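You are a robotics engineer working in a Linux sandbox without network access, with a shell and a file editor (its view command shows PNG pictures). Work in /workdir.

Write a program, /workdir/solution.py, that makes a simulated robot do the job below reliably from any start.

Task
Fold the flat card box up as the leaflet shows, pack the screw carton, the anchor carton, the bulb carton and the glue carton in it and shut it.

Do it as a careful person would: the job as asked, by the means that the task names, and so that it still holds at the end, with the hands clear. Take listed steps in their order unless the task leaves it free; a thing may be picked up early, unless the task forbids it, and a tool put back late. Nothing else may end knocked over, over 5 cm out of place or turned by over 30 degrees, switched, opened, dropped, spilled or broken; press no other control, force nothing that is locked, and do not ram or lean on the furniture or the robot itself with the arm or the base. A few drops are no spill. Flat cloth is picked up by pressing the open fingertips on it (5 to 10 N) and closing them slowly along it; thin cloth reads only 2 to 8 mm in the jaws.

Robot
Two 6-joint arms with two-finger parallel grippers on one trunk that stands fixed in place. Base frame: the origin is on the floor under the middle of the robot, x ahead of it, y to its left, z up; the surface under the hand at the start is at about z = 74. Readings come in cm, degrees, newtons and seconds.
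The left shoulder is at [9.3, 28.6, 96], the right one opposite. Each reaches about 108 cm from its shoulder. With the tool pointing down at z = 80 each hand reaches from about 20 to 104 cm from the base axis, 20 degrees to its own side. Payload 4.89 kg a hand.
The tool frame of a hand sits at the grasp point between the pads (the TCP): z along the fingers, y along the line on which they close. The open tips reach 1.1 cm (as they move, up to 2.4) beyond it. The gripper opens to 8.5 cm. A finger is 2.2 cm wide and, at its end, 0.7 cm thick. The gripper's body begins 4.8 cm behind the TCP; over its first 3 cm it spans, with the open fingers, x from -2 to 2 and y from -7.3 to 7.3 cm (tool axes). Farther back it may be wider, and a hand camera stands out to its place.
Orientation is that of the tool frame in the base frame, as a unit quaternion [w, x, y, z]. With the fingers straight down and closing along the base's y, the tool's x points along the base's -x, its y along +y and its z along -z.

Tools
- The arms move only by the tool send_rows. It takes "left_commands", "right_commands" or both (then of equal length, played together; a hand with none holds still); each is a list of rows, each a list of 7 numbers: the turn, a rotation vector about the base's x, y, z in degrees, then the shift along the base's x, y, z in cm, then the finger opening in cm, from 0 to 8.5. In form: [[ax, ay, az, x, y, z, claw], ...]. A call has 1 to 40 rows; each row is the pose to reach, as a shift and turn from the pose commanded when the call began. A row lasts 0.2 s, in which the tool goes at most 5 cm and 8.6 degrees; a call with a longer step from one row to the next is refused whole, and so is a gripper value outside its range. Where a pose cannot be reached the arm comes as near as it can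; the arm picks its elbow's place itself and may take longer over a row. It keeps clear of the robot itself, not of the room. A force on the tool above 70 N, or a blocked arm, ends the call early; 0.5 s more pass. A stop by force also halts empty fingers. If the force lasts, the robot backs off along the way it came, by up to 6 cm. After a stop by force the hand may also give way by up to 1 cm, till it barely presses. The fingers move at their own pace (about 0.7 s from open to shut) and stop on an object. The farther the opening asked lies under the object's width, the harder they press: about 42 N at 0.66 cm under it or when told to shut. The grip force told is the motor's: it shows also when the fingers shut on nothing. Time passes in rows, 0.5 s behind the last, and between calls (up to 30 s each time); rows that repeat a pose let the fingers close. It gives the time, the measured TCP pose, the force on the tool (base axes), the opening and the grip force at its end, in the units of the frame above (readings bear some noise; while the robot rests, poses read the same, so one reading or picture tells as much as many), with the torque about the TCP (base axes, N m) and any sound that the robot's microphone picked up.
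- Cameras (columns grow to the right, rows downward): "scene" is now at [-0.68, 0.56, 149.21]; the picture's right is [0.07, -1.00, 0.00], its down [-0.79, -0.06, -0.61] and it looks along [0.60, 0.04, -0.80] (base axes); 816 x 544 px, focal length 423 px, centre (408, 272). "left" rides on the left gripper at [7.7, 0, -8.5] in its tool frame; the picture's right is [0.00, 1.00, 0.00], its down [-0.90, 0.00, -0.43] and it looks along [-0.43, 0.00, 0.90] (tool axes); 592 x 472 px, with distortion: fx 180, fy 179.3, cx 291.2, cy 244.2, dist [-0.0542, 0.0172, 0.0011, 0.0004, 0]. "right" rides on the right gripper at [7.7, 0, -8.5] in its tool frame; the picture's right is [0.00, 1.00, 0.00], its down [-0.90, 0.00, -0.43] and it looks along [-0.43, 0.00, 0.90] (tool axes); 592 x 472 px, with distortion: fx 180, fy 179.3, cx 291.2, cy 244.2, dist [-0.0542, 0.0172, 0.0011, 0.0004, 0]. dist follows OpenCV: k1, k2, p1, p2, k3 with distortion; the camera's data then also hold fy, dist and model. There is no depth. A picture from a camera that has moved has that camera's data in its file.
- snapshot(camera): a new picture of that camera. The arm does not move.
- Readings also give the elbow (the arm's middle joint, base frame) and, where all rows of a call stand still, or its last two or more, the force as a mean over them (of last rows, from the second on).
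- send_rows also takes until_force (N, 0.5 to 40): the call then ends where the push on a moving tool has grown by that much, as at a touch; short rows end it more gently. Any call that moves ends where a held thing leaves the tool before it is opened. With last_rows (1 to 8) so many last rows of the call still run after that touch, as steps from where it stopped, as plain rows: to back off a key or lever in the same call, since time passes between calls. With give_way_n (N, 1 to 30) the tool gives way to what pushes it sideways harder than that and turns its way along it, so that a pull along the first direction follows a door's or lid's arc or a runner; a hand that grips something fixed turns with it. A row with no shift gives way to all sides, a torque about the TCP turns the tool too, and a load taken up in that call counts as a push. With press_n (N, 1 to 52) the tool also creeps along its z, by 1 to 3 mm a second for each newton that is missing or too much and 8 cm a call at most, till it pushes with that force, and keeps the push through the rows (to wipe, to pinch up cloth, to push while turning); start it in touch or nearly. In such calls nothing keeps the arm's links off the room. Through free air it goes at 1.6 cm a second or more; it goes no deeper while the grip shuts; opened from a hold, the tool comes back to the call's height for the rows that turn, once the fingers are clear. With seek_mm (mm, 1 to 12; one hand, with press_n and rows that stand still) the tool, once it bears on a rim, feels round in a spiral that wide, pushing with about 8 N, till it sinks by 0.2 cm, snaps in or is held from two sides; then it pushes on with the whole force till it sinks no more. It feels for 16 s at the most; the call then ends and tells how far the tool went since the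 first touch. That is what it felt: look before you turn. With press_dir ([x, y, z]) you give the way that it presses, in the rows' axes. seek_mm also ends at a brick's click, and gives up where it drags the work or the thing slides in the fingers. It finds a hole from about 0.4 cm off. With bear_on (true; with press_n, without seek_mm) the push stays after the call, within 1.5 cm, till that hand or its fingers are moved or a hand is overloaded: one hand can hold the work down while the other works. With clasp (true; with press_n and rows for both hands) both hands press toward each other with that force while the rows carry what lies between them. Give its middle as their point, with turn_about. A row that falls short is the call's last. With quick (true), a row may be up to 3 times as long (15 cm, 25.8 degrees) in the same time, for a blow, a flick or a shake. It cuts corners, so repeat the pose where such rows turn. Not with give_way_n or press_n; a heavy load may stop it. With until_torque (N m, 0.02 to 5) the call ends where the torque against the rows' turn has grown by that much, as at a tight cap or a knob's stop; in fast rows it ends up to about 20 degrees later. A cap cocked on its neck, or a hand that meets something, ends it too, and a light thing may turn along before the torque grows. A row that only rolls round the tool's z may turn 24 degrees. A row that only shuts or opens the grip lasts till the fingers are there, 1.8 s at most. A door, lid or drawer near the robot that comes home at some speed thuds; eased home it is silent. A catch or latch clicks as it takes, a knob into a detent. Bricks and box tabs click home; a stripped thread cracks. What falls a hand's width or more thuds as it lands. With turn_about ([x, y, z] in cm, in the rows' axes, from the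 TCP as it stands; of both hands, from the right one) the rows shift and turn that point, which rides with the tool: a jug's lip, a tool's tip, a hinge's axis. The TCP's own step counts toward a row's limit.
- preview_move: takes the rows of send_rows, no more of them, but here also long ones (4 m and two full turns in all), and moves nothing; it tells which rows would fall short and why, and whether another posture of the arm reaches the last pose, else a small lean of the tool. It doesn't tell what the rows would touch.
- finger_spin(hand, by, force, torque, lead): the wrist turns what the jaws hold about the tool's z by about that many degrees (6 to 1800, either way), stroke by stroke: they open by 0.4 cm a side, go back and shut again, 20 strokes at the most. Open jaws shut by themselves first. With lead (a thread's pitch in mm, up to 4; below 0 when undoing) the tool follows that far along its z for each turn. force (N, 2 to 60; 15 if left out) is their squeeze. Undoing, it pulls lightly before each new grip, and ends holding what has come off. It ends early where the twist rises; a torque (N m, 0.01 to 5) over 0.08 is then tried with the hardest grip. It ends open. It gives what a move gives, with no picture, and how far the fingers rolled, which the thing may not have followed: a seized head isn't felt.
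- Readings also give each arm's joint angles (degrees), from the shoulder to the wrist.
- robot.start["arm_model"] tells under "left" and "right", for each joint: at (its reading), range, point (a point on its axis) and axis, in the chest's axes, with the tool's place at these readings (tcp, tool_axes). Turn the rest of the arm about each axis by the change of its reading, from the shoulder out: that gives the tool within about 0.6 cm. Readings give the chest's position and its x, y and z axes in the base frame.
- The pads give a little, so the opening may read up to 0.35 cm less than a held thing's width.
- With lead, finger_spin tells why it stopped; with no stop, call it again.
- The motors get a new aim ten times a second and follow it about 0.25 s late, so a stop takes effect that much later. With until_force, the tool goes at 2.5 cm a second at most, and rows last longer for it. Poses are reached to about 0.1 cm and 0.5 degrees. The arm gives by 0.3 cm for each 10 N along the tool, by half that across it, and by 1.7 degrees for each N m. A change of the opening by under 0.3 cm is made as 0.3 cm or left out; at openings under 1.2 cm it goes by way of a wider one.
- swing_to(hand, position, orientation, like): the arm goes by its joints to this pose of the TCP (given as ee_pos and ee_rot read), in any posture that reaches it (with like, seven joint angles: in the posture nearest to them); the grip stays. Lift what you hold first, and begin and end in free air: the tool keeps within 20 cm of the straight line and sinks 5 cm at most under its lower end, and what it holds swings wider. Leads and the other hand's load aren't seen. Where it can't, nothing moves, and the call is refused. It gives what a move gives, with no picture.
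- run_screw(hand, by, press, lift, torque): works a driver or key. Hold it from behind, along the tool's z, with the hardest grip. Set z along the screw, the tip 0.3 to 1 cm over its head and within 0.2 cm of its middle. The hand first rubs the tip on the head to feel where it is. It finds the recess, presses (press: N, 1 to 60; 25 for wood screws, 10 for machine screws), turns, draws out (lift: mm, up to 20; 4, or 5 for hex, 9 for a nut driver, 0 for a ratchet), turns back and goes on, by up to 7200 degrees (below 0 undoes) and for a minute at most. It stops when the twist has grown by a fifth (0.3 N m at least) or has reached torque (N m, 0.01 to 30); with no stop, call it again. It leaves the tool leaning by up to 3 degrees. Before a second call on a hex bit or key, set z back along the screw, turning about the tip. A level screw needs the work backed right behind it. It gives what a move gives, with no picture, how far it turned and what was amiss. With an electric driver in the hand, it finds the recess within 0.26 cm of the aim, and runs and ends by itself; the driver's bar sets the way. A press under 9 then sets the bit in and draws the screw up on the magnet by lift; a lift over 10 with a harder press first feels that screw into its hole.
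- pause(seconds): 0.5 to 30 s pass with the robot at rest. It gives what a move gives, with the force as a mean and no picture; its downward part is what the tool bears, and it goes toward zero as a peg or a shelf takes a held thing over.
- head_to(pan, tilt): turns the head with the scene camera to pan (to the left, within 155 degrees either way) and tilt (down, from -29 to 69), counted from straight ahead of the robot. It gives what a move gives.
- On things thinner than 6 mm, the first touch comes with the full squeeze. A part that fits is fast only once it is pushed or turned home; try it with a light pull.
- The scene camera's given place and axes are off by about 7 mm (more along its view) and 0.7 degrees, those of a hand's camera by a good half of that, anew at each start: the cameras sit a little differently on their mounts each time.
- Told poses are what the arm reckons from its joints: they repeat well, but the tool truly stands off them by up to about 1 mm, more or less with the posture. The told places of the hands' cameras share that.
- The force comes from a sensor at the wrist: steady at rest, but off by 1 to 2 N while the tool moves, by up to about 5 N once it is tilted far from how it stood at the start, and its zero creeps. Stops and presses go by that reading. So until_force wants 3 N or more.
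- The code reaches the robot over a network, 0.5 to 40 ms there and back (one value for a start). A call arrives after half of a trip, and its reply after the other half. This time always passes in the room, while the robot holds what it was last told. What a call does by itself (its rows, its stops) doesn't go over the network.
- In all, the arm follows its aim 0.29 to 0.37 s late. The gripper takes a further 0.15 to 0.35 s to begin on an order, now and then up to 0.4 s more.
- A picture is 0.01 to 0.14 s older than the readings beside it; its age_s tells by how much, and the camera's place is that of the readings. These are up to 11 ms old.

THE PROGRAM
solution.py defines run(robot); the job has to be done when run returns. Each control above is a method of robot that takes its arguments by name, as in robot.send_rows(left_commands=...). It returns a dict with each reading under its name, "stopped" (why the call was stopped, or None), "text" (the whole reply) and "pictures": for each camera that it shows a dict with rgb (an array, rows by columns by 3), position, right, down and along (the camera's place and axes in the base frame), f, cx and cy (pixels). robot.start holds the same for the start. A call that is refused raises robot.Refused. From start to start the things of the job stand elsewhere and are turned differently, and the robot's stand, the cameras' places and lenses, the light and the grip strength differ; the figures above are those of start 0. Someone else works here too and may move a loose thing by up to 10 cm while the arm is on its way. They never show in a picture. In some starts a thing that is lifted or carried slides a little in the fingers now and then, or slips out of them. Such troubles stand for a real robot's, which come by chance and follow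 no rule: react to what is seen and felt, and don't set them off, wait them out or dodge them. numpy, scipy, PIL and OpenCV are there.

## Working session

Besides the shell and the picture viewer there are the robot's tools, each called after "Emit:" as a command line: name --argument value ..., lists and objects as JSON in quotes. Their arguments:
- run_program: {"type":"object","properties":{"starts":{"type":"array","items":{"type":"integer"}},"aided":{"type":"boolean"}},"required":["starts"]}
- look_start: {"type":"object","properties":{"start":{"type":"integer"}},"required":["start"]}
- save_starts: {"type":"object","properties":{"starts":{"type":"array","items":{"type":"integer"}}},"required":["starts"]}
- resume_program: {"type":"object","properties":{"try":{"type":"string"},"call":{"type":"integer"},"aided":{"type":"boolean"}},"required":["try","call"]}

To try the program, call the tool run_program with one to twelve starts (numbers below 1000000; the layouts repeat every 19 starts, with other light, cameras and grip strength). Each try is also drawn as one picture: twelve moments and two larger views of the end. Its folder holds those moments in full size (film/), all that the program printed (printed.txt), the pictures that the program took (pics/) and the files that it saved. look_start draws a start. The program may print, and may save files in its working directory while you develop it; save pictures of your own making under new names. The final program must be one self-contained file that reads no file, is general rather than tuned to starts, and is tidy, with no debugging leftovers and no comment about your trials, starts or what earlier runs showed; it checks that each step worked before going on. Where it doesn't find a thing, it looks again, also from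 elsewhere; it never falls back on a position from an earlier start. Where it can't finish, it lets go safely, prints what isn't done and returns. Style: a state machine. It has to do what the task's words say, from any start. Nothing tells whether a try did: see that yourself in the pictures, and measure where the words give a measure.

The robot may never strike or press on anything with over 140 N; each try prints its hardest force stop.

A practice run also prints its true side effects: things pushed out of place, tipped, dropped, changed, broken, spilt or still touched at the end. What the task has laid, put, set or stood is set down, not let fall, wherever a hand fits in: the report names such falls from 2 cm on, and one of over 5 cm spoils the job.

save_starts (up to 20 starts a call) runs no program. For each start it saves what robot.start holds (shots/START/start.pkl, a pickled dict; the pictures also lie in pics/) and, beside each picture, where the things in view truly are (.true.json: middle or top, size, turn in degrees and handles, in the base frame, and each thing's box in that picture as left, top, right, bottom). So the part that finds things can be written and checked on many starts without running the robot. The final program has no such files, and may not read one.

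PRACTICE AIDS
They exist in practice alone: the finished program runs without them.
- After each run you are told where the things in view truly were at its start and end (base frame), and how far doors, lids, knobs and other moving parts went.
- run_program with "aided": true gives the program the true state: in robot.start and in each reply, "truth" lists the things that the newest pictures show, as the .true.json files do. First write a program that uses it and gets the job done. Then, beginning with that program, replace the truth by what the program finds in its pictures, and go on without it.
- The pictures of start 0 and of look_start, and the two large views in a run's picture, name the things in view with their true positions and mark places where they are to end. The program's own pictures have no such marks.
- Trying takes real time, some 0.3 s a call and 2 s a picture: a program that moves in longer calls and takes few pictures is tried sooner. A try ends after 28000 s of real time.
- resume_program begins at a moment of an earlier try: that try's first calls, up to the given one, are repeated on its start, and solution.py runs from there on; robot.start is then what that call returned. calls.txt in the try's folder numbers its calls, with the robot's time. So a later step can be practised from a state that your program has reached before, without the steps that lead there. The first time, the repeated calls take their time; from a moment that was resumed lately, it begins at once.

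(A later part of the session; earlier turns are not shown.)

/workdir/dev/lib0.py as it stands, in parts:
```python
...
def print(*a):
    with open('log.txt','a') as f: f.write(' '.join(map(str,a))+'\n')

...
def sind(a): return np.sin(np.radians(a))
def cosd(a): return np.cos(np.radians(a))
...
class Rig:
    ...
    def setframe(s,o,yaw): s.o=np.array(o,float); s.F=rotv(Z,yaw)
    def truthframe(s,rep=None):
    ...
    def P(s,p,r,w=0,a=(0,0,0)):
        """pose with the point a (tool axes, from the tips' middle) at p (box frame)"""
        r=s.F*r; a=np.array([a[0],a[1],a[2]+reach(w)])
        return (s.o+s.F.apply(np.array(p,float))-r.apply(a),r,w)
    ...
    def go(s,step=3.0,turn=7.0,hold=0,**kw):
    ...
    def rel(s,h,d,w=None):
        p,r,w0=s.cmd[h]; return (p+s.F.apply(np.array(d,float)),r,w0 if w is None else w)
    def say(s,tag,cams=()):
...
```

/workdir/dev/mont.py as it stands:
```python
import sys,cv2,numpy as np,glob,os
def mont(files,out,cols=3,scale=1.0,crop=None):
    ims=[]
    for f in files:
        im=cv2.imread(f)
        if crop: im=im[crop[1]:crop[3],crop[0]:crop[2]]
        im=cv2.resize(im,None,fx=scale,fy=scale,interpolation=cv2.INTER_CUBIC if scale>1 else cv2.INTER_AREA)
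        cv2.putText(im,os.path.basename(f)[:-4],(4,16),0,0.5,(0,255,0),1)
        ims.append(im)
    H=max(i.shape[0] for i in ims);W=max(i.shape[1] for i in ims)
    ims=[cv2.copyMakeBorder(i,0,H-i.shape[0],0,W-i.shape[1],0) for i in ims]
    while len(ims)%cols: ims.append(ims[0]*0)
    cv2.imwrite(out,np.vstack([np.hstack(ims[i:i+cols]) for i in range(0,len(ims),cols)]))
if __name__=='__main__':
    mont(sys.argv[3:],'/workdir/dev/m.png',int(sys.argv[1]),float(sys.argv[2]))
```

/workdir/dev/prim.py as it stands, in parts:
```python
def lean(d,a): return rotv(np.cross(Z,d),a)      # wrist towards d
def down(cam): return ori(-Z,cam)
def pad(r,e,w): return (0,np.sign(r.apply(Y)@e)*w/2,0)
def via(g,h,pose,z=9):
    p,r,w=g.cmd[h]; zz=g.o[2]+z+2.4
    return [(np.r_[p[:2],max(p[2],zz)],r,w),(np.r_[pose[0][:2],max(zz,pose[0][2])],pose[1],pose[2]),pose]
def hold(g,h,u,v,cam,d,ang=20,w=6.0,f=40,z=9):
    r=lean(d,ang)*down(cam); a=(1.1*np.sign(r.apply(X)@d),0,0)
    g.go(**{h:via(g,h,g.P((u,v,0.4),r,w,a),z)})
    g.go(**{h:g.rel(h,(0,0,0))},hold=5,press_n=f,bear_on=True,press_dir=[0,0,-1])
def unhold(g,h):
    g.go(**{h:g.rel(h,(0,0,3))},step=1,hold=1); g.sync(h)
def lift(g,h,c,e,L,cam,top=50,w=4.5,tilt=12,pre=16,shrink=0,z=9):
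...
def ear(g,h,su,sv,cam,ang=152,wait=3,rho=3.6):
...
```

Emit:
resume_program --try "025_start0" --call 79 --aided true

```text
start 0: the program ran to its end; ended at 163 s after 11 calls; force stops 0; side effects: kit box is still touched; picture: runs/026_start0/film.png
truly, at the start (base frame, cm): flat card box middle [48.1, -4.9, 74.1], turned -175.0 degrees; screw carton middle [75.0, 27.9, 75.9], turned -90.0 degrees; flat card box inside top [48.2, -5.1, 74.3], turned -175.0 degrees; anchor carton middle [67.9, 27.5, 75.9], turned -87.0 degrees; bulb carton middle [60.7, 27.1, 76.2], turned -84.0 degrees; glue carton middle [53.5, 26.7, 75.8], turned -90.0 degrees; flat card box left side middle [59.8, -4.0, 74.1], turned to 0.0 degrees (shut 90.0, open 0.0); flat card box left back ear middle [60.8, -16.1, 74.1], turned to 0.0 degrees (shut 90.0, open 0.0); flat card box back wall middle [49.2, -17.1, 74.1], turned to -0.0 degrees (shut 90.0, open 0.0); box leaflet middle [78.6, -17.1, 87.3], turned -96.0 degrees; flat card box left front ear middle [58.8, 8.2, 74.1], turned to -0.0 degrees (shut 90.0, open 0.0); flat card box front wall middle [47.1, 7.2, 74.1], turned to -0.0 degrees (shut 90.0, open 0.0); flat card box left lid wing middle [60.8, -28.3, 74.1], turned to 0.0 degrees (shut 90.0, open 0.0); flat card box right side middle [36.5, -5.9, 74.1], turned to 0.0 degrees (shut 90.0, open 0.0); flat card box right back ear middle [37.5, -18.0, 74.1], turned to 0.0 degrees (shut 90.0, open 0.0); flat card box lid middle [50.1, -28.8, 74.1], turned to 0.0 degrees (shut 90.0, open 0.0)
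truly, at the end (base frame, cm): flat card box middle [48.7, -5.1, 74.1], turned -174.0 degrees; screw carton middle [75.0, 27.9, 75.9], turned -90.0 degrees; flat card box inside top [48.7, -5.3, 74.3], turned -174.0 degrees; anchor carton middle [67.9, 27.5, 75.9], turned -87.0 degrees; bulb carton middle [60.7, 27.1, 76.2], turned -84.0 degrees; glue carton middle [53.5, 26.7, 75.8], turned -90.0 degrees; flat card box wall top middle [47.8, 4.2, 79.3], turned to 78.8 degrees (shut 90.0, open 0.0); flat card box inner wall middle [47.8, 3.8, 76.9], turned to 100.2 degrees (shut 90.0, open 0.0); flat card box back wall middle [49.9, -17.3, 74.1], turned to 0.0 degrees (shut 90.0, open 0.0); flat card box front wall middle [47.7, 4.5, 76.7], turned to 89.6 degrees (shut 90.0, open 0.0); flat card box left side middle [57.8, -4.2, 76.7], turned to 89.2 degrees (shut 90.0, open 0.0); flat card box right side middle [39.5, -6.0, 76.7], turned to 89.2 degrees (shut 90.0, open 0.0); flat card box left back ear middle [60.8, -15.5, 76.7], turned to -39.3 degrees (shut 90.0, open 0.0); flat card box right back ear middle [38.9, -17.7, 76.7], turned to -39.4 degrees (shut 90.0, open 0.0); flat card box lid middle [51.0, -29.0, 74.1], turned to -0.0 degrees (shut 90.0, open 0.0); flat card box left lid wing middle [61.7, -28.3, 74.2], turned to 0.0 degrees (shut 90.0, open 0.0)
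truly, parts that move: flat card box left side turns from 90 (shut) to 0 (open) degrees: 0 at the start, 0 to 89.2 on the way, 89.2 at the end; flat card box left back ear turns from 90 (shut) to 0 (open) degrees: 0 at the start, -39.3 to 0 on the way, -39.3 at the end; flat card box back wall turns from 90 (shut) to 0 (open) degrees: -0 at the start, -0 to -0 on the way, 0 at the end; flat card box left front ear turns from 90 (shut) to 0 (open) degrees: -0 at the start, -0 to 90 on the way, 89.6 at the end; flat card box front wall turns from 90 (shut) to 0 (open) degrees: -0 at the start, -0 to 90.5 on the way, 89.6 at the end; flat card box left lid wing turns from 90 (shut) to 0 (open) degrees: 0 at the start, 0 to 0 on the way, 0 at the end; flat card box right side turns from 90 (shut) to 0 (open) degrees: 0 at the start, 0 to 89.6 on the way, 89.2 at the end; flat card box right back ear turns from 90 (shut) to 0 (open) degrees: 0 at the start, -39.4 to 0 on the way, -39.4 at the end
```

```bash
cd /workdir; dev/L
```

```text
/workdir/runs/026_start0
06:44:25
a w1.8 g24.1 #2 t=155 L(0.03,8.98,2.01)F(0.3,-1.7,6.4) R(0.07,-2.94,0.60)F(-2.9,-2.4,39.4) LS=89 RS=89 LFE=90 RFE=90 LBE=-39 RBE=-39 FW=89 WT=85 IW=80 box[ 0.  -0.   0.1] y-174 t0
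b w1.39 g35.7 #4 t=157 L(0.05,9.17,2.06)F(0.4,-1.2,7.1) R(0.07,-2.94,0.60)F(-3.0,-2.3,39.4) LS=89 RS=89 LFE=90 RFE=90 LBE=-39 RBE=-39 FW=89 WT=73 IW=99 box[ 0.  -0.   0.1] y-174 t0
c w0.95 g18.3 #6 t=159 L(0.06,9.37,1.91)F(-2.6,4.3,19.7) R(0.06,-2.94,0.60)F(-2.3,-2.4,38.9) LS=89 RS=89 LFE=90 RFE=90 LBE=-39 RBE=-39 FW=90 WT=78 IW=102 box[0.  0.1 0.1] y-174 t0
open w3.04 g0.0 #8 t=161 L(0.07,9.40,1.94)F(0.2,-0.1,-0.1) R(0.08,-2.94,0.60)F(-2.9,-2.3,39.7) LS=89 RS=89 LFE=90 RFE=90 LBE=-39 RBE=-39 FW=90 WT=79 IW=100 box[0.  0.1 0.1] y-174 t0
rest #11 t=163 L(0.05,9.31,9.73)F(0.4,-0.2,-0.1) R(0.08,-2.94,0.60)F(-2.9,-2.2,39.5) LS=89 RS=89 LFE=90 RFE=90 LBE=-39 RBE=-39 FW=90 WT=79 IW=100 box[0.  0.1 0.1] y-174 t0
```

```bash
cd /workdir; python3 - <<'E'
s=open('dev/prim.py').read()
s+='''def fold(g,h,c,e,L,cam,top,wait=5,rel=True):
    c=np.array([*c,0.15]); w=4.5
    r,a=lift(g,h,c[:2],e,L,cam)
    def at(t):
        k=np.clip((t-50)/40,0,1)
        return g.P(c+(L-0.85-0.3*k)*(e*cosd(t)+Z*sind(t))+0.15*(e*sind(t)-Z*cosd(t)),r,w,a)
    g.go(**{h:[at(t) for t in np.linspace(55,top,14)]},hold=int(wait*5)); g.say('over',[h])
    if rel: g.go(**{h:[at(t) for t in np.linspace(top,top*0.4,8)]}); g.go(**{h:g.rel(h,(0,0,4))}); g.say('rest',[h])
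def pinch(g):
    r=down(-X); g.go(left=via(g,'left',g.P((0,9.3,2.2),r,4))); g.go(left=g.P((0,9.3,2.2),r,0),hold=4)
def unpinch(g):
    g.go(left=g.rel('left',(0,0,0),4),hold=3); g.go(left=g.rel('left',(0,0,7)))
'''
open('dev/prim.py','w').write(s)
E
cat > dev/e1.py <<'E'
def run(robot):
    g=Rig(robot); g.setframe([48.7,-5.12,74],5.5)
    pinch(g); unhold(g,'right')
    for s in (-1,1): ear(g,'right',s,-1,-Y)
    unpinch(g); g.go(right=via(g,'right',g.P((-8,-28,9),down(-Y),4.5)))
    for s in (-1,1):
        hold(g,'left',-1*s,-17.5,Y,Y)
        fold(g,'right',(8.7*s,-26),X*s,4.2,-Y,165)
        unhold(g,'left'); g.say('x',['left']); g.truthframe(g.last)
    pinch(g); g.say('pinch',['left']); g.truthframe(g.last)
    fold(g,'right',(0,-33.1),-Y,4.2,-X,115,3,False)
    g.say('x',['scene'])
E
cat dev/lib0.py dev/prim.py dev/e1.py > solution.py
```

```text
(no output)
```

Emit:
resume_program --try "026_start0" --call 90 --aided true

```text
start 0: the program ran to its end; ended at 301 s after 60 calls; force stops 0; side effects: kit box front is still touched; kit box inner is still touched; kit box flap is still touched; picture: runs/027_start0/film.png
truly, at the start (base frame, cm): flat card box middle [48.1, -4.9, 74.1], turned -175.0 degrees; screw carton middle [75.0, 27.9, 75.9], turned -90.0 degrees; flat card box inside top [48.2, -5.1, 74.3], turned -175.0 degrees; anchor carton middle [67.9, 27.5, 75.9], turned -87.0 degrees; bulb carton middle [60.7, 27.1, 76.2], turned -84.0 degrees; glue carton middle [53.5, 26.7, 75.8], turned -90.0 degrees; flat card box left side middle [59.8, -4.0, 74.1], turned to 0.0 degrees (shut 90.0, open 0.0); flat card box left back ear middle [60.8, -16.1, 74.1], turned to 0.0 degrees (shut 90.0, open 0.0); flat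 card box back wall middle [49.2, -17.1, 74.1], turned to -0.0 degrees (shut 90.0, open 0.0); box leaflet middle [78.6, -17.1, 87.3], turned -96.0 degrees; flat card box left front ear middle [58.8, 8.2, 74.1], turned to -0.0 degrees (shut 90.0, open 0.0); flat card box front wall middle [47.1, 7.2, 74.1], turned to -0.0 degrees (shut 90.0, open 0.0); flat card box left lid wing middle [60.8, -28.3, 74.1], turned to 0.0 degrees (shut 90.0, open 0.0); flat card box right side middle [36.5, -5.9, 74.1], turned to 0.0 degrees (shut 90.0, open 0.0); flat card box right back ear middle [37.5, -18.0, 74.1], turned to 0.0 degrees (shut 90.0, open 0.0); flat card box lid middle [50.1, -28.8, 74.1], turned to 0.0 degrees (shut 90.0, open 0.0)
truly, at the end (base frame, cm): flat card box middle [48.8, -5.2, 74.2], turned -174.0 degrees; screw carton middle [75.0, 27.9, 75.9], turned -90.0 degrees; flat card box inside top [48.9, -5.4, 74.3], turned -174.0 degrees; anchor carton middle [67.9, 27.5, 75.9], turned -87.0 degrees; bulb carton middle [60.7, 27.1, 76.2], turned -84.0 degrees; glue carton middle [53.5, 26.7, 75.8], turned -90.0 degrees; flat card box wall top middle [47.9, 4.1, 79.4], turned to 78.5 degrees (shut 90.0, open 0.0); flat card box inner wall middle [48.0, 3.8, 77.0], turned to 101.9 degrees (shut 90.0, open 0.0); flat card box front wall middle [47.9, 4.4, 76.8], turned to 89.7 degrees (shut 90.0, open 0.0); flat card box lid flap middle [52.0, -37.0, 76.0], turned to 119.9 degrees (shut 90.0, open 0.0); flat card box left front ear middle [54.1, 4.7, 76.7], turned to 89.6 degrees (shut 90.0, open 0.0); flat card box lid middle [51.2, -29.0, 74.1], turned to 0.0 degrees (shut 90.0, open 0.0); flat card box right lid wing middle [42.7, -30.2, 76.2], turned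 to 93.8 degrees (shut 90.0, open 0.0); flat card box left lid wing middle [59.8, -28.5, 76.2], turned to 93.4 degrees (shut 90.0, open 0.0); flat card box left side middle [57.9, -4.3, 76.8], turned to 91.3 degrees (shut 90.0, open 0.0); flat card box right side middle [39.8, -6.1, 76.8], turned to 90.8 degrees (shut 90.0, open 0.0)
truly, parts that move: flat card box left side turns from 90 (shut) to 0 (open) degrees: 0 at the start, 0 to 91.4 on the way, 91.3 at the end; flat card box left back ear turns from 90 (shut) to 0 (open) degrees: 0 at the start, -39.3 to 153.1 on the way, 86.8 at the end; flat card box back wall turns from 90 (shut) to 0 (open) degrees: -0 at the start, -0.1 to 0.2 on the way, 0.2 at the end; flat card box left front ear turns from 90 (shut) to 0 (open) degrees: -0 at the start, -0 to 89.6 on the way, 89.6 at the end; flat card box front wall turns from 90 (shut) to 0 (open) degrees: -0 at the start, -0 to 90.5 on the way, 89.7 at the end; flat card box left lid wing turns from 90 (shut) to 0 (open) degrees: 0 at the start, 0 to 160.3 on the way, 93.4 at the end; flat card box right side turns from 90 (shut) to 0 (open) degrees: 0 at the start, 0 to 90.9 on the way, 90.8 at the end; flat card box right back ear turns from 90 (shut) to 0 (open) degrees: 0 at the start, -39.4 to 153.8 on the way, 88 at the end
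```

```bash
cd /workdir; dev/L
```

```text
/workdir/runs/027_start0
06:50:51
ear #6 t=179 L(-0.02,9.25,2.13)F(-0.1,-0.6,-0.1) R(-8.34,-7.31,2.63)F(0.7,-0.6,-0.2) LS=89 RS=91 RFE=90 LBE=-39 RBE=154 FW=90 WT=79 IW=102 box[-0.  -0.1  0.2] y-175 t0
rest #9 t=183 L(-0.01,9.25,2.13)F(-0.3,-0.1,0.0) R(-8.35,-12.64,7.61)F(0.1,-0.1,-0.1) LS=89 RS=91 RFE=90 LBE=-39 RBE=88 FW=90 WT=79 IW=102 box[-0.  -0.1  0.2] y-175 t0
ear #12 t=193 L(0.00,9.27,2.13)F(0.1,0.2,-0.1) R(8.26,-7.31,2.66)F(-0.3,-0.7,-0.2) LS=91 RS=91 RFE=90 LBE=153 RBE=88 FW=90 WT=79 IW=102 box[-0.  -0.1  0.2] y-175 t0
rest #15 t=196 L(0.00,9.25,2.13)F(0.2,0.2,-0.3) R(8.24,-12.62,7.68)F(-0.1,0.1,-0.1) LS=91 RS=91 RFE=90 LBE=87 RBE=88 FW=90 WT=79 IW=102 box[-0.  -0.1  0.2] y-175 t0
  lift z0 0.09 x 3.48 L 4.06 [-14.7  -2.8   3.2] [-15.6  -5.3   6.5]
over #27 t=233 L(1.20,-18.56,0.54)F(-1.5,6.0,39.7) R(-3.57,-26.00,1.63)F(-1.4,-2.0,4.0) LS=91 RS=91 RBE=88 WT=79 IW=100 RW=161 box[ 0.1 -0.1  0.2] y-174 t0
rest #30 t=237 L(1.20,-18.57,0.54)F(-0.9,5.9,39.3) R(-8.01,-26.01,7.48)F(-0.7,-0.6,-0.8) LS=91 RS=91 RBE=88 WT=79 IW=100 RW=94 box[ 0.1 -0.1  0.2] y-174 t0
   ! 238.0 ['stopped in row 4 (left hand): the held thing left the tool; the commanded pose is now the measured one']
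x #33 t=239 L(0.97,-18.55,3.51)F(0.1,1.6,-0.4) R(-7.91,-26.07,7.43)F(-0.6,-0.3,-1.1) LS=91 RS=91 LBE=87 RBE=88 WT=79 RW=94 box[ 0.1 -0.1  0.2] y-174 t0
frame [48.78 -5.17 74.  ] 5.78
  lift z0 0.05 x 3.47 L 4.1 [16.6 -1.2  0. ] [13.2 -1.6  5.6]
over #42 t=266 L(-0.90,-18.63,0.59)F(-5.4,6.2,40.3) R(3.65,-26.00,1.72)F(1.5,1.3,5.2) LS=91 RS=91 LBE=87 RBE=88 WT=79 LW=160 RW=94 box[ 0.  -0.   0.2] y-174 t0
rest #45 t=269 L(-0.90,-18.63,0.59)F(-4.9,6.1,40.2) R(7.89,-26.03,7.47)F(0.8,0.3,0.5) LS=91 RS=91 LBE=87 RBE=88 WT=79 LW=93 RW=94 box[ 0.  -0.   0.2] y-174 t0
   ! 270.0 ['stopped in row 4 (left hand): the held thing left the tool; the commanded pose is now the measured one']
x #48 t=271 L(-0.90,-18.65,3.53)F(-0.1,1.2,-0.5) R(7.95,-26.07,7.40)F(0.8,0.2,0.4) LS=91 RS=91 LBE=87 RBE=88 WT=79 LW=93 RW=94 box[ 0.  -0.   0.2] y-174 t0
frame [48.81 -5.2  74.  ] 5.74
pinch #51 t=278 L(0.01,9.32,2.18)F(0.1,-0.1,0.1) R(7.94,-26.03,7.40)F(0.8,0.3,0.3) LS=91 RS=91 LBE=87 FW=90 WT=79 IW=101 LW=93 RW=94 box[-0.   0.   0.2] y-174 t0
frame [48.82 -5.2  74.  ] 5.65
  lift z0 0.07 x 3.09 L 3.59 [ -0.7 -15.7   0.6] [ -0.1 -14.3   7.3]
over #59 t=301 L(-0.02,9.35,2.19)F(-0.3,1.4,0.2) R(-0.00,-29.79,3.59)F(0.2,-0.6,4.0) LS=91 RS=91 LFE=90 FW=90 WT=78 IW=102 LW=93 RW=94 LF=120 box[-0.   0.   0.2] y-174 t0
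x #60 t=301 L(-0.02,9.35,2.19)F(-0.3,1.4,0.2) R(-0.00,-29.79,3.59)F(0.2,-0.6,4.0) LS=91 RS=91 LFE=90 FW=90 WT=78 IW=102 LW=93 RW=94 LF=120 box[-0.   0.   0.2] y-174 t0
```

```bash
cd /workdir; cp dev/e1.py dev/e_back.py; cat > dev/e1.py <<'E'
def run(robot):
    g=Rig(robot); g.setframe([48.82,-5.2,74],5.65)
    g.say('x',['left','right','scene'])
    for k,t in g.T.items():
        if 'pivot' in t: print(k[14:],'piv',g.F.inv().apply(np.array(t['pivot'])-g.o).round(2),'c',g.F.inv().apply(np.array(t['centre'])-g.o).round(2),t.get('size'),t['now'])
    r=lean(-Y,12)*down(-X); a=pad(r,-Y,4.5)
    A=lambda v,z:g.P((0,v,z),r,4.5,a)
    g.go(right=[A(-33.5-3.2*cosd(t)-0.15*sind(t),0.15+3.2*sind(t)) for t in (110,100,90)])
    arc=lambda t:A(-9.65-24.0*cosd(t),0.15+24.0*sind(t))
    for t0,t1 in ((8,40),(40,70),(70,90),(90,102)):
        g.go(right=[arc(t) for t in np.linspace(t0,t1,8)],hold=2); g.say(f'arc{t1}',['left','right'])
    g.go(right=[arc(t) for t in np.linspace(102,50,12)],hold=2); g.say(f'rest',['left','right','scene'])
E
cat dev/lib0.py dev/prim.py dev/e1.py > solution.py; tail -1 runs/027_start0/calls.txt
```

```text
150 300.7 s snapshot
```

Emit:
resume_program --try "027_start0" --call 150 --aided true

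```text
start 0: the program ran to its end; ended at 317 s after 20 calls; force stops 0; side effects: kit box front is still touched; kit box inner is still touched; picture: runs/028_start0/film.png
truly, at the start (base frame, cm): flat card box middle [48.1, -4.9, 74.1], turned -175.0 degrees; screw carton middle [75.0, 27.9, 75.9], turned -90.0 degrees; flat card box inside top [48.2, -5.1, 74.3], turned -175.0 degrees; anchor carton middle [67.9, 27.5, 75.9], turned -87.0 degrees; bulb carton middle [60.7, 27.1, 76.2], turned -84.0 degrees; glue carton middle [53.5, 26.7, 75.8], turned -90.0 degrees; flat card box left side middle [59.8, -4.0, 74.1], turned to 0.0 degrees (shut 90.0, open 0.0); flat card box left back ear middle [60.8, -16.1, 74.1], turned to 0.0 degrees (shut 90.0, open 0.0); flat card box back wall middle [49.2, -17.1, 74.1], turned to -0.0 degrees (shut 90.0, open 0.0); box leaflet middle [78.6, -17.1, 87.3], turned -96.0 degrees; flat card box left front ear middle [58.8, 8.2, 74.1], turned to -0.0 degrees (shut 90.0, open 0.0); flat card box front wall middle [47.1, 7.2, 74.1], turned to -0.0 degrees (shut 90.0, open 0.0); flat card box left lid wing middle [60.8, -28.3, 74.1], turned to 0.0 degrees (shut 90.0, open 0.0); flat card box right side middle [36.5, -5.9, 74.1], turned to 0.0 degrees (shut 90.0, open 0.0); flat card box right back ear middle [37.5, -18.0, 74.1], turned to 0.0 degrees (shut 90.0, open 0.0); flat card box lid middle [50.1, -28.8, 74.1], turned to 0.0 degrees (shut 90.0, open 0.0)
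truly, at the end (base frame, cm): flat card box middle [48.9, -5.2, 74.2], turned -174.0 degrees; screw carton middle [75.0, 27.9, 75.9], turned -90.0 degrees; flat card box inside top [48.9, -5.4, 74.4], turned -174.0 degrees; anchor carton middle [67.9, 27.5, 75.9], turned -87.0 degrees; bulb carton middle [60.7, 27.1, 76.2], turned -84.0 degrees; glue carton middle [53.5, 26.7, 75.8], turned -90.0 degrees; flat card box wall top middle [47.9, 4.1, 79.4], turned to 78.5 degrees (shut 90.0, open 0.0); flat card box inner wall middle [48.0, 3.8, 77.0], turned to 101.9 degrees (shut 90.0, open 0.0); flat card box front wall middle [47.9, 4.4, 76.8], turned to 89.7 degrees (shut 90.0, open 0.0); flat card box right front ear middle [41.8, 3.5, 76.7], turned to 89.6 degrees (shut 90.0, open 0.0); flat card box left side middle [57.9, -4.3, 76.8], turned to 91.2 degrees (shut 90.0, open 0.0); flat card box right side middle [39.8, -6.1, 76.8], turned to 90.8 degrees (shut 90.0, open 0.0); flat card box right back ear middle [43.5, -15.2, 76.7], turned to 88.0 degrees (shut 90.0, open 0.0); flat card box left back ear middle [56.0, -14.1, 76.7], turned to 86.7 degrees (shut 90.0, open 0.0); flat card box right lid wing middle [42.7, -30.2, 76.2], turned to 93.8 degrees (shut 90.0, open 0.0); flat card box left lid wing middle [59.8, -28.5, 76.2], turned to 93.4 degrees (shut 90.0, open 0.0)
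truly, parts that move: flat card box left side turns from 90 (shut) to 0 (open) degrees: 0 at the start, 0 to 91.4 on the way, 91.2 at the end; flat card box left back ear turns from 90 (shut) to 0 (open) degrees: 0 at the start, -39.3 to 153.1 on the way, 86.7 at the end; flat card box back wall turns from 90 (shut) to 0 (open) degrees: -0 at the start, -0.2 to 0.2 on the way, -0.2 at the end; flat card box left front ear turns from 90 (shut) to 0 (open) degrees: -0 at the start, -0 to 89.6 on the way, 89.6 at the end; flat card box front wall turns from 90 (shut) to 0 (open) degrees: -0 at the start, -0 to 90.5 on the way, 89.7 at the end; flat card box left lid wing turns from 90 (shut) to 0 (open) degrees: 0 at the start, 0 to 160.3 on the way, 93.4 at the end; flat card box right side turns from 90 (shut) to 0 (open) degrees: 0 at the start, 0 to 90.9 on the way, 90.8 at the end; flat card box right back ear turns from 90 (shut) to 0 (open) degrees: 0 at the start, -39.4 to 153.8 on the way, 88 at the end
```

```bash
cd /workdir; dev/L
```

```text
/workdir/runs/028_start0
06:55:11
x #3 t=301 L(0.00,9.36,2.18)F(0.1,1.1,0.2) R(-0.01,-29.78,3.57)F(0.3,-0.4,4.2) LS=91 RS=91 LFE=90 RBE=88 FW=90 WT=78 IW=102 LW=93 RW=94 LF=120 box[-0.   0.   0.2] y-174 t0
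wall top piv [0.03 9.64 5.3 ] c [0.   9.35 5.4 ] None 78.5
inner wall piv [0.07 9.04 5.5 ] c [0.07 9.04 3.  ] None 101.9
front wall piv [0.03 9.64 0.2 ] c [0.03 9.64 2.8 ] None 89.7
lid flap piv [ 3.000e-02 -3.306e+01  1.000e-01] c [ 3.000e-02 -3.196e+01  2.000e+00] None 119.9
lid piv [  0.03 -14.77   0.2 ] c [  0.03 -23.92   0.1 ] None 0.0
right lid wing piv [ -8.72 -23.96   0.1 ] c [ -8.55 -24.28   2.2 ] None 93.8
left lid wing piv [  8.66 -23.97   0.1 ] c [  8.63 -24.27   2.2 ] None 93.4
left side piv [9.12 0.   0.2 ] c [9.12 0.   2.8 ] None 91.3
right side piv [-9.16  0.    0.2 ] c [-9.06 -0.01  2.8 ] None 90.8
back wall piv [ 0.03 -9.65  0.2 ] c [ -0.03 -12.26   0.2 ] None 0.2
right back ear piv [-9.08 -9.35  2.8 ] c [-6.28 -9.43  2.7 ] None 88.0
left front ear piv [9.14 9.35 2.9 ] c [6.23 9.33 2.7 ] None 89.6
arc40 #7 t=305 L(-0.00,9.34,2.18)F(0.0,0.3,0.3) R(-0.02,-25.79,15.96)F(0.3,0.1,0.2) LS=91 RS=91 LFE=90 RFE=90 FW=90 WT=78 IW=102 LW=93 RW=94 LF=67 box[-0.   0.   0.2] y-174 t0
arc70 #10 t=308 L(-0.00,9.33,2.18)F(0.1,0.4,0.2) R(-0.09,-15.53,23.05)F(0.4,0.3,0.4) LS=91 RS=91 RFE=90 LBE=87 RBE=88 FW=90 WT=78 IW=102 RW=94 box[-0.   0.   0.2] y-174 t0
arc90 #13 t=311 L(-0.00,9.34,2.18)F(-0.1,0.4,0.4) R(-0.07,-7.32,24.52)F(0.2,-0.1,0.3) LS=91 RS=91 RFE=90 LBE=87 RBE=88 FW=90 WT=78 IW=102 RW=94 box[-0.   0.   0.2] y-174 t0
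arc102 #16 t=313 L(-0.00,9.33,2.18)F(0.1,0.2,0.2) R(-0.02,-2.35,24.04)F(0.2,0.1,0.2) LS=91 RS=91 LBE=87 RBE=88 FW=90 WT=78 IW=102 RW=94 box[-0.   0.   0.2] y-174 t0
rest #20 t=317 L(0.01,9.33,2.18)F(0.3,0.3,0.0) R(-0.06,-22.84,18.93)F(0.2,0.4,0.0) LS=91 RS=91 RFE=90 LBE=87 RBE=88 FW=90 WT=78 IW=102 LW=93 RW=94 box[ 0.1 -0.   0.2] y-174 t0
```

```bash
cd /workdir; cat > dev/e1.py <<'E'
def run(robot):
    g=Rig(robot); g.setframe([48.85,-5.2,74],5.65)
    r=lean(-Y,12)*down(-X); a=pad(r,-Y,4.5)
    A=lambda v,z:g.P((0,v,z),r,4.5,a)
    for t in (110,100,90,80,90,100,106):
        g.go(right=A(-33.06-3.2*cosd(t)-0.15*sind(t),0.15+3.2*sind(t)),hold=3); g.say(f'f{t}',['right'])
    arc=lambda t:A(-9.65-22.85*cosd(t),0.15+22.85*sind(t))
    for t0,t1 in ((8,14),(14,40),(40,70),(70,90),(90,102)):
        g.go(right=[arc(t) for t in np.linspace(t0,t1,8)],hold=2); g.say(f'arc{t1}',['scene','right'])
    g.go(right=[arc(t) for t in np.linspace(102,50,12)],hold=2); g.say(f'rest',['right','scene'])
E
cat dev/lib0.py dev/prim.py dev/e1.py > solution.py
```

```text
(no output)
```

Emit:
resume_program --try "027_start0" --call 150 --aided true

```text
start 0: the program ran to its end; ended at 328 s after 32 calls; force stops 0; side effects: kit box front is still touched; kit box inner is still touched; picture: runs/029_start0/film.png
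truly, at the start (base frame, cm): flat card box middle [48.1, -4.9, 74.1], turned -175.0 degrees; screw carton middle [75.0, 27.9, 75.9], turned -90.0 degrees; flat card box inside top [48.2, -5.1, 74.3], turned -175.0 degrees; anchor carton middle [67.9, 27.5, 75.9], turned -87.0 degrees; bulb carton middle [60.7, 27.1, 76.2], turned -84.0 degrees; glue carton middle [53.5, 26.7, 75.8], turned -90.0 degrees; flat card box left side middle [59.8, -4.0, 74.1], turned to 0.0 degrees (shut 90.0, open 0.0); flat card box left back ear middle [60.8, -16.1, 74.1], turned to 0.0 degrees (shut 90.0, open 0.0); flat card box back wall middle [49.2, -17.1, 74.1], turned to -0.0 degrees (shut 90.0, open 0.0); box leaflet middle [78.6, -17.1, 87.3], turned -96.0 degrees; flat card box left front ear middle [58.8, 8.2, 74.1], turned to -0.0 degrees (shut 90.0, open 0.0); flat card box front wall middle [47.1, 7.2, 74.1], turned to -0.0 degrees (shut 90.0, open 0.0); flat card box left lid wing middle [60.8, -28.3, 74.1], turned to 0.0 degrees (shut 90.0, open 0.0); flat card box right side middle [36.5, -5.9, 74.1], turned to 0.0 degrees (shut 90.0, open 0.0); flat card box right back ear middle [37.5, -18.0, 74.1], turned to 0.0 degrees (shut 90.0, open 0.0); flat card box lid middle [50.1, -28.8, 74.1], turned to 0.0 degrees (shut 90.0, open 0.0)
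truly, at the end (base frame, cm): flat card box middle [48.9, -5.2, 74.2], turned -174.0 degrees; screw carton middle [75.0, 27.9, 75.9], turned -90.0 degrees; flat card box inside top [48.9, -5.4, 74.4], turned -174.0 degrees; anchor carton middle [67.9, 27.5, 75.9], turned -87.0 degrees; bulb carton middle [60.7, 27.1, 76.2], turned -84.0 degrees; glue carton middle [53.5, 26.7, 75.8], turned -90.0 degrees; flat card box wall top middle [47.9, 4.1, 79.4], turned to 78.4 degrees (shut 90.0, open 0.0); flat card box inner wall middle [48.0, 3.8, 77.0], turned to 102.0 degrees (shut 90.0, open 0.0); flat card box front wall middle [47.9, 4.4, 76.8], turned to 89.7 degrees (shut 90.0, open 0.0); flat card box right front ear middle [41.8, 3.5, 76.7], turned to 89.6 degrees (shut 90.0, open 0.0); flat card box left side middle [57.9, -4.3, 76.8], turned to 91.2 degrees (shut 90.0, open 0.0); flat card box right side middle [39.8, -6.1, 76.8], turned to 90.8 degrees (shut 90.0, open 0.0); flat card box right back ear middle [43.5, -15.2, 76.7], turned to 88.0 degrees (shut 90.0, open 0.0); flat card box right lid wing middle [42.7, -30.2, 76.2], turned to 93.8 degrees (shut 90.0, open 0.0); flat card box left back ear middle [56.0, -14.1, 76.7], turned to 86.7 degrees (shut 90.0, open 0.0); flat card box lid middle [51.2, -29.0, 74.2], turned to 0.2 degrees (shut 90.0, open 0.0)
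truly, parts that move: flat card box left side turns from 90 (shut) to 0 (open) degrees: 0 at the start, 0 to 91.3 on the way, 91.2 at the end; flat card box left back ear turns from 90 (shut) to 0 (open) degrees: 0 at the start, 0 to 86.7 on the way, 86.7 at the end; flat card box back wall turns from 90 (shut) to 0 (open) degrees: -0 at the start, -0.2 to -0 on the way, -0.2 at the end; flat card box left front ear turns from 90 (shut) to 0 (open) degrees: -0 at the start, -0 to 89.6 on the way, 89.6 at the end; flat card box front wall turns from 90 (shut) to 0 (open) degrees: -0 at the start, -0 to 89.7 on the way, 89.7 at the end; flat card box left lid wing turns from 90 (shut) to 0 (open) degrees: 0 at the start, 0 to 93.4 on the way, 93.4 at the end; flat card box right side turns from 90 (shut) to 0 (open) degrees: 0 at the start, 0 to 90.8 on the way, 90.8 at the end; flat card box right back ear turns from 90 (shut) to 0 (open) degrees: 0 at the start, 0 to 88 on the way, 88 at the end
```

```bash
cd /workdir; dev/L | sed 's/LS=.*IW=10.//; s/L([^R]*R/R/'
```

```text
/workdir/runs/029_start0
06:57:05
f110 #2 t=302 R(-0.02,-29.89,3.62)F(0.4,-0.3,3.5)  LW=93 RW=94 LF=118 box[-0.   0.   0.2] y-174 t0
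f100 #4 t=304 R(0.01,-30.40,3.78)F(-0.3,-0.3,3.7)  LW=93 RW=94 LF=112 box[-0.   0.   0.2] y-174 t0
f90 #6 t=305 R(-0.03,-30.99,3.84)F(0.2,0.1,3.4)  LW=93 RW=94 LF=104 box[-0.   0.   0.2] y-174 t0
f80 #8 t=306 R(-0.02,-31.53,3.81)F(-0.4,0.1,3.9)  LW=93 RW=94 LF=98 box[-0.   0.   0.2] y-174 t0
f90 #10 t=308 R(-0.02,-30.97,3.86)F(-0.5,-1.0,3.9)  LW=93 RW=94 LF=104 box[-0.   0.   0.2] y-174 t0
f100 #12 t=309 R(-0.00,-30.49,3.78)F(-0.2,-0.9,3.9)  LW=93 RW=94 LF=110 box[-0.   0.   0.2] y-174 t0
f106 #14 t=311 R(0.04,-30.12,3.74)F(-0.4,-0.6,4.0)  LW=93 RW=94 LF=113 box[-0.   0.   0.2] y-174 t0
arc14 #17 t=314 R(-0.08,-29.52,6.07)F(0.5,0.1,0.7)  LW=93 RW=94 LF=68 box[-0.   0.   0.2] y-174 t0
arc40 #20 t=317 R(-0.10,-24.82,15.18)F(0.5,0.1,0.1)  LW=93 RW=94 LF=68 box[-0.   0.   0.2] y-174 t0
arc70 #23 t=320 R(-0.06,-15.13,21.97)F(0.2,-0.0,0.6)  RW=94 box[-0.   0.   0.2] y-174 t0
arc90 #26 t=322 R(-0.05,-7.33,23.35)F(0.2,-0.3,0.5)  RW=94 box[-0.   0.   0.2] y-174 t0
arc102 #29 t=325 R(-0.07,-2.57,22.87)F(0.4,0.1,0.4)  RW=94 box[-0.   0.   0.2] y-174 t0
rest #32 t=328 R(-0.07,-22.02,17.97)F(0.2,0.3,0.5)  RW=94 box[ 0.  -0.   0.2] y-174 t0
```

```bash
cd /workdir; python3 dev/mont.py 3 0.8 $(ls runs/029_start0/pics/*right.png | tail -13 | sed -n '1p;4p;8p')
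```

```text
(no output)
```

View /workdir/dev/m.png

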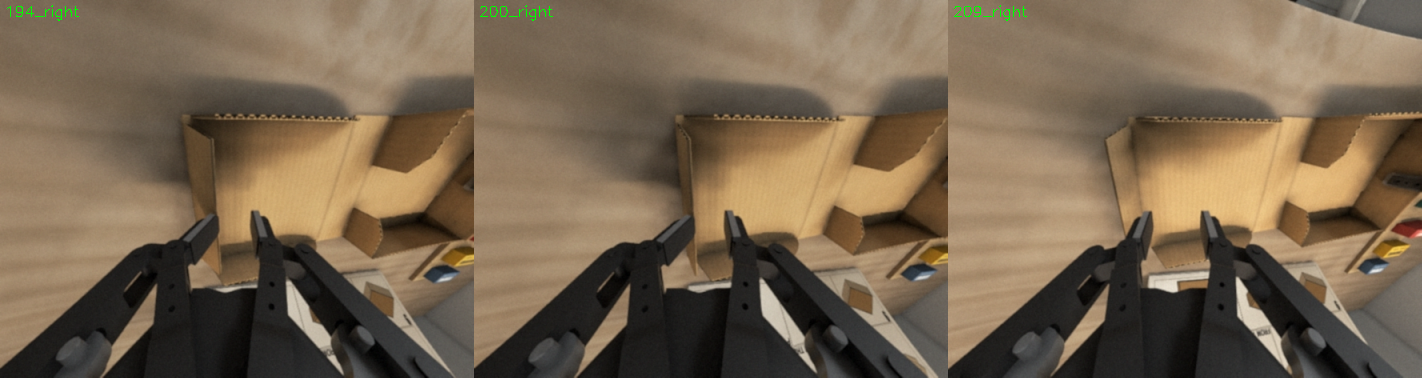

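```bash
cd /workdir; cat > dev/e1.py <<'E'
def run(robot):
    g=Rig(robot); g.setframe([48.85,-5.2,74],5.65)
    r=lean(-Y,12)*down(-X); a=pad(r,-Y,4.5)
    A=lambda v,z:g.P((0,v,z),r,4.5,a)
    g.go(right=[A(-33.5,4.3),A(-36,3.8),A(-36,2.8),A(-32.6,2.8)],step=0.8,hold=2); g.say('in',['right'])
    arc=lambda t:A(-9.65-23.1*cosd(t),0.15+23.1*sind(t))
    for t0,t1 in ((7,14),(14,40),(40,70),(70,90),(90,102)):
        g.go(right=[arc(t) for t in np.linspace(t0,t1,8)],hold=2); g.say(f'arc{t1}',['scene','right'])
    g.go(right=[arc(t) for t in np.linspace(102,50,12)],hold=2); g.say(f'back',['right','scene'])
    g.go(right=g.rel('right',(0,-4,3)),hold=2); g.say(f'rest',['right','scene'])
E
cat dev/lib0.py dev/prim.py dev/e1.py > solution.py
```

```text
(no output)
```

Emit:
resume_program --try "027_start0" --call 150 --aided true

```text
start 0: the program ran to its end; ended at 324 s after 23 calls; force stops 0; side effects: kit box front is still touched; kit box inner is still touched; picture: runs/030_start0/film.png
truly, at the start (base frame, cm): flat card box middle [48.1, -4.9, 74.1], turned -175.0 degrees; screw carton middle [75.0, 27.9, 75.9], turned -90.0 degrees; flat card box inside top [48.2, -5.1, 74.3], turned -175.0 degrees; anchor carton middle [67.9, 27.5, 75.9], turned -87.0 degrees; bulb carton middle [60.7, 27.1, 76.2], turned -84.0 degrees; glue carton middle [53.5, 26.7, 75.8], turned -90.0 degrees; flat card box left side middle [59.8, -4.0, 74.1], turned to 0.0 degrees (shut 90.0, open 0.0); flat card box left back ear middle [60.8, -16.1, 74.1], turned to 0.0 degrees (shut 90.0, open 0.0); flat card box back wall middle [49.2, -17.1, 74.1], turned to -0.0 degrees (shut 90.0, open 0.0); box leaflet middle [78.6, -17.1, 87.3], turned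 -96.0 degrees; flat card box left front ear middle [58.8, 8.2, 74.1], turned to -0.0 degrees (shut 90.0, open 0.0); flat card box front wall middle [47.1, 7.2, 74.1], turned to -0.0 degrees (shut 90.0, open 0.0); flat card box left lid wing middle [60.8, -28.3, 74.1], turned to 0.0 degrees (shut 90.0, open 0.0); flat card box right side middle [36.5, -5.9, 74.1], turned to 0.0 degrees (shut 90.0, open 0.0); flat card box right back ear middle [37.5, -18.0, 74.1], turned to 0.0 degrees (shut 90.0, open 0.0); flat card box lid middle [50.1, -28.8, 74.1], turned to 0.0 degrees (shut 90.0, open 0.0)
truly, at the end (base frame, cm): flat card box middle [48.8, -5.2, 74.2], turned -174.0 degrees; screw carton middle [75.0, 27.9, 75.9], turned -90.0 degrees; flat card box inside top [48.9, -5.4, 74.4], turned -174.0 degrees; anchor carton middle [67.9, 27.5, 75.9], turned -87.0 degrees; bulb carton middle [60.7, 27.1, 76.2], turned -84.0 degrees; glue carton middle [53.5, 26.7, 75.8], turned -90.0 degrees; flat card box wall top middle [47.9, 4.0, 79.4], turned to 78.5 degrees (shut 90.0, open 0.0); flat card box inner wall middle [48.0, 3.7, 77.0], turned to 101.9 degrees (shut 90.0, open 0.0); flat card box front wall middle [47.9, 4.4, 76.8], turned to 89.7 degrees (shut 90.0, open 0.0); flat card box right front ear middle [41.8, 3.4, 76.7], turned to 89.6 degrees (shut 90.0, open 0.0); flat card box left side middle [57.9, -4.3, 76.8], turned to 91.2 degrees (shut 90.0, open 0.0); flat card box right side middle [39.8, -6.1, 76.8], turned to 90.8 degrees (shut 90.0, open 0.0); flat card box right back ear middle [43.5, -15.2, 76.7], turned to 88.0 degrees (shut 90.0, open 0.0); flat card box left back ear middle [56.0, -14.1, 76.7], turned to 86.7 degrees (shut 90.0, open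 0.0); flat card box back wall middle [50.0, -17.4, 74.2], turned to -0.6 degrees (shut 90.0, open 0.0); flat card box lid flap middle [52.2, -39.0, 76.1], turned to 66.6 degrees (shut 90.0, open 0.0)
truly, parts that move: flat card box left side turns from 90 (shut) to 0 (open) degrees: 0 at the start, 0 to 91.3 on the way, 91.2 at the end; flat card box left back ear turns from 90 (shut) to 0 (open) degrees: 0 at the start, 0 to 86.7 on the way, 86.7 at the end; flat card box back wall turns from 90 (shut) to 0 (open) degrees: -0 at the start, -0.9 to -0 on the way, -0.6 at the end; flat card box left front ear turns from 90 (shut) to 0 (open) degrees: -0 at the start, -0 to 89.6 on the way, 89.6 at the end; flat card box front wall turns from 90 (shut) to 0 (open) degrees: -0 at the start, -0 to 89.7 on the way, 89.7 at the end; flat card box left lid wing turns from 90 (shut) to 0 (open) degrees: 0 at the start, 0 to 93.4 on the way, 93.4 at the end; flat card box right side turns from 90 (shut) to 0 (open) degrees: 0 at the start, 0 to 90.8 on the way, 90.8 at the end; flat card box right back ear turns from 90 (shut) to 0 (open) degrees: 0 at the start, 0 to 88 on the way, 88 at the end
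```

```bash
cd /workdir; dev/L | sed 's/LS=.*IW=10.//; s/L([^R]*R/R/'
```

```text
/workdir/runs/030_start0
07:00:59
in #2 t=305 R(-0.00,-30.39,3.18)F(0.1,-2.8,0.8)  LW=93 RW=94 LF=102 box[-0.   0.   0.2] y-174 t0
arc14 #5 t=307 R(-0.03,-29.88,6.09)F(0.2,-1.3,0.6)  LID=5 LW=93 RW=94 LF=101 box[-0.   0.   0.2] y-174 t0
arc40 #8 t=310 R(-0.02,-25.09,15.28)F(0.2,-0.0,0.5)  LID=1 LW=93 RW=94 LF=67 box[-0.   0.   0.2] y-174 t0
arc70 #11 t=312 R(-0.01,-15.30,22.15)F(0.1,-0.0,0.8)  BW=-1 RW=94 box[-0.   0.   0.2] y-174 t0
arc90 #14 t=315 R(-0.02,-7.40,23.61)F(0.1,-0.0,0.1)  BW=-1 RW=94 box[-0.   0.   0.2] y-174 t0
arc102 #17 t=319 R(-0.06,-2.54,23.12)F(0.1,-0.1,0.4)  BW=-1 RW=94 box[-0.   0.   0.2] y-174 t0
back #20 t=322 R(-0.10,-22.18,18.25)F(0.1,0.2,0.7)  LW=93 RW=94 box[-0.   0.   0.2] y-174 t0
rest #23 t=324 R(-0.07,-26.21,21.19)F(0.7,0.1,0.3)  BW=-1 LF=67 box[-0.   0.   0.2] y-174 t0
```

```bash
cd /workdir; cat > dev/e1.py <<'E'
def run(robot):
    g=Rig(robot); g.setframe([48.85,-5.2,74],5.65)
    r=lean(-Y,12)*down(-X); a=pad(r,-Y,4.5)
    A=lambda v,z:g.P((0,v,z),r,4.5,a)
    def C(b,w,lf=None):
        lf=75-20*b/65; t=b+lf
        return g.P((0,-9.65-23.4*cosd(b)-2.6*cosd(t),0.15+23.4*sind(b)+2.6*sind(t)),lean(-Y,90-t)*down(-X),w)
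    g.go(right=[A(-33.5,4.3),A(-36,3.8),C(0,4.5)],step=0.8); g.go(right=C(0,0),hold=4); g.say(f'in {g.rep["right_width"]}',['right'])
    g.go(right=[C(b,0) for b in np.linspace(0,65,14)],hold=15); g.say(f'up {g.rep["right_width"]}',['right','scene'])
    g.go(right=[C(b,0) for b in np.linspace(65,38,6)],hold=1); g.go(right=C(38,4),hold=4)
    g.go(right=g.rel('right',(0,0,6)),hold=2); g.say(f'rest',['right','scene'])
    unpinch(g); rl=lean(Y,30)*down(Y)
    g.go(left=[g.P((0,9.3,9),rl,6,(1.1,0,0)),g.P((0,9.3,5.8),rl,6,(1.1,0,0))])
    g.go(left=g.rel('left',(0,0,0)),hold=5,press_n=15,bear_on=True,press_dir=[0,0,-1]); g.say('hold',['left'])
    def B(v,z,w=7.3,l=40):
        r=lean(-Y,l)*down(-X); return g.P((0,v,z),r,w,pad(r,Y,w))
    arc=lambda t,rad=21.5:B(-9.65-rad*cosd(t),0.15+rad*sind(t))
    g.go(right=[B(-31,24),B(-33,16),B(-31,10),arc(22)]); g.say('behind',['right','scene'])
    g.go(right=[arc(t) for t in np.linspace(22,90,10)],hold=2); g.say('vert',['right','left','scene'])
    lid=lambda al,d,**k:B(-9.65+d*cosd(al)-0.15*sind(al),5.3+d*sind(al)+0.15*cosd(al),**k)
    g.go(right=[lid(75,12),lid(60,9),lid(45,7)],hold=2); g.say('45',['right','left','scene'])
    g.go(right=[lid(35,6.3),lid(27,6)],hold=2); g.say('27',['right','left','scene'])
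E
cat dev/lib0.py dev/prim.py dev/e1.py > solution.py
```

```text
(no output)
```

Emit:
resume_program --try "027_start0" --call 150 --aided true

```text
start 0: the program ran to its end; ended at 338 s after 31 calls; force stops 0; side effects: kit box roll is still touched; picture: runs/031_start0/film.png
truly, at the start (base frame, cm): flat card box middle [48.1, -4.9, 74.1], turned -175.0 degrees; screw carton middle [75.0, 27.9, 75.9], turned -90.0 degrees; flat card box inside top [48.2, -5.1, 74.3], turned -175.0 degrees; anchor carton middle [67.9, 27.5, 75.9], turned -87.0 degrees; bulb carton middle [60.7, 27.1, 76.2], turned -84.0 degrees; glue carton middle [53.5, 26.7, 75.8], turned -90.0 degrees; flat card box left side middle [59.8, -4.0, 74.1], turned to 0.0 degrees (shut 90.0, open 0.0); flat card box left back ear middle [60.8, -16.1, 74.1], turned to 0.0 degrees (shut 90.0, open 0.0); flat card box back wall middle [49.2, -17.1, 74.1], turned to -0.0 degrees (shut 90.0, open 0.0); box leaflet middle [78.6, -17.1, 87.3], turned -96.0 degrees; flat card box left front ear middle [58.8, 8.2, 74.1], turned to -0.0 degrees (shut 90.0, open 0.0); flat card box front wall middle [47.1, 7.2, 74.1], turned to -0.0 degrees (shut 90.0, open 0.0); flat card box left lid wing middle [60.8, -28.3, 74.1], turned to 0.0 degrees (shut 90.0, open 0.0); flat card box right side middle [36.5, -5.9, 74.1], turned to 0.0 degrees (shut 90.0, open 0.0); flat card box right back ear middle [37.5, -18.0, 74.1], turned to 0.0 degrees (shut 90.0, open 0.0); flat card box lid middle [50.1, -28.8, 74.1], turned to 0.0 degrees (shut 90.0, open 0.0)
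truly, at the end (base frame, cm): flat card box middle [48.9, -5.1, 74.1], turned -174.0 degrees; screw carton middle [75.0, 27.9, 75.9], turned -90.0 degrees; flat card box inside top [48.9, -5.3, 74.3], turned -174.0 degrees; anchor carton middle [67.9, 27.5, 75.9], turned -87.0 degrees; bulb carton middle [60.7, 27.1, 76.2], turned -84.0 degrees; glue carton middle [53.5, 26.7, 75.8], turned -90.0 degrees; flat card box wall top middle [47.9, 4.1, 79.3], turned to 81.5 degrees (shut 90.0, open 0.0); flat card box inner wall middle [48.0, 3.8, 76.8], turned to 97.6 degrees (shut 90.0, open 0.0); flat card box front wall middle [47.9, 4.5, 76.7], turned to 90.0 degrees (shut 90.0, open 0.0); flat card box back wall middle [50.0, -17.2, 74.9], turned to 16.1 degrees (shut 90.0, open 0.0); flat card box right back ear middle [43.5, -15.1, 76.7], turned to 88.0 degrees (shut 90.0, open 0.0); flat card box left back ear middle [56.0, -14.0, 76.6], turned to 86.8 degrees (shut 90.0, open 0.0); flat card box right front ear middle [41.8, 3.5, 76.7], turned to 89.6 degrees (shut 90.0, open 0.0); flat card box right side middle [39.8, -6.0, 76.7], turned to 90.7 degrees (shut 90.0, open 0.0); flat card box left side middle [57.9, -4.3, 76.7], turned to 91.0 degrees (shut 90.0, open 0.0); flat card box lid middle [51.1, -28.4, 78.2], turned to 0.5 degrees (shut 90.0, open 0.0)
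truly, parts that move: flat card box left side turns from 90 (shut) to 0 (open) degrees: 0 at the start, 0 to 91.3 on the way, 91 at the end; flat card box left back ear turns from 90 (shut) to 0 (open) degrees: 0 at the start, 0 to 88.2 on the way, 86.8 at the end; flat card box back wall turns from 90 (shut) to 0 (open) degrees: -0 at the start, -0 to 53.7 on the way, 16.1 at the end; flat card box left front ear turns from 90 (shut) to 0 (open) degrees: -0 at the start, -0 to 89.6 on the way, 89.6 at the end; flat card box front wall turns from 90 (shut) to 0 (open) degrees: -0 at the start, -0 to 90 on the way, 90 at the end; flat card box left lid wing turns from 90 (shut) to 0 (open) degrees: 0 at the start, 0 to 93.4 on the way, 93.3 at the end; flat card box right side turns from 90 (shut) to 0 (open) degrees: 0 at the start, 0 to 90.8 on the way, 90.7 at the end; flat card box right back ear turns from 90 (shut) to 0 (open) degrees: 0 at the start, 0 to 88 on the way, 88 at the end
```

```bash
cd /workdir; dev/L | sed 's/LS=.*IW=10.//'; python3 dev/mont.py 3 0.7 $(ls runs/031_start0/pics/*scene.png | tail -6)
```

```text
/workdir/runs/031_start0
07:04:48
in 0.27 #3 t=306 L(-0.03,9.36,2.18)F(0.1,1.2,0.4) R(-0.04,-33.70,2.60)F(0.1,-0.8,1.3)  LW=93 RW=94 LF=75 box[-0.   0.   0.2] y-174 t0
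up 0.27 #6 t=312 L(-0.01,9.35,2.17)F(-0.6,1.1,-0.1) R(-0.06,-18.22,23.56)F(0.5,-1.5,-1.4)  BW=54 LID=14 LW=93 RW=94 LF=52 box[ 0.  -0.   0.2] y-174 t0
rest #11 t=318 L(-0.03,9.34,2.18)F(-0.5,0.1,0.1) R(-0.07,-27.48,23.07)F(-0.0,-0.4,-1.2)  RW=94 LF=63 box[ 0.  -0.   0.2] y-174 t0
   ! 327.7 ['heard: click, click']
hold #16 t=328 L(0.05,8.30,5.97)F(-0.0,2.9,14.8) R(-0.09,-27.48,23.07)F(0.3,-0.4,-1.1) LS=91 RS=91 RFE=90 LBE=87 RBE=88 FW=90 WT=81 IW=98 RW=94 LF=63 box[ 0.  -0.   0.1] y-174 t0
behind #19 t=331 L(0.05,8.31,5.97)F(-0.2,2.4,14.6) R(-0.09,-32.34,5.77)F(0.5,0.2,2.2) LS=91 RS=91 RFE=90 FW=90 WT=81 IW=98 LW=93 RW=94 LF=63 box[ 0.  -0.   0.1] y-174 t0
vert #23 t=334 L(0.05,8.31,5.97)F(-0.1,2.8,14.7) R(-0.10,-12.35,19.25)F(0.1,0.5,2.0) LS=91 RS=91 LBE=87 RBE=88 FW=90 WT=82 IW=98 LW=93 RW=94 box[-0.   0.1  0.1] y-174 t0
45 #27 t=336 L(0.05,8.30,5.97)F(-0.2,2.4,14.6) R(-0.08,-7.52,7.96)F(0.7,0.6,2.1) LS=91 RS=91 RFE=90 LBE=87 RBE=88 FW=90 WT=82 IW=98 BW=16 box[-0.   0.1  0.1] y-174 t0
27 #31 t=338 L(0.05,8.30,5.97)F(-0.1,2.3,14.8) R(-0.12,-7.13,5.78)F(0.5,0.4,2.2) LS=91 RS=91 RFE=90 LBE=87 RBE=88 FW=90 WT=82 IW=98 BW=16 box[0.1 0.1 0.1] y-174 t0
```

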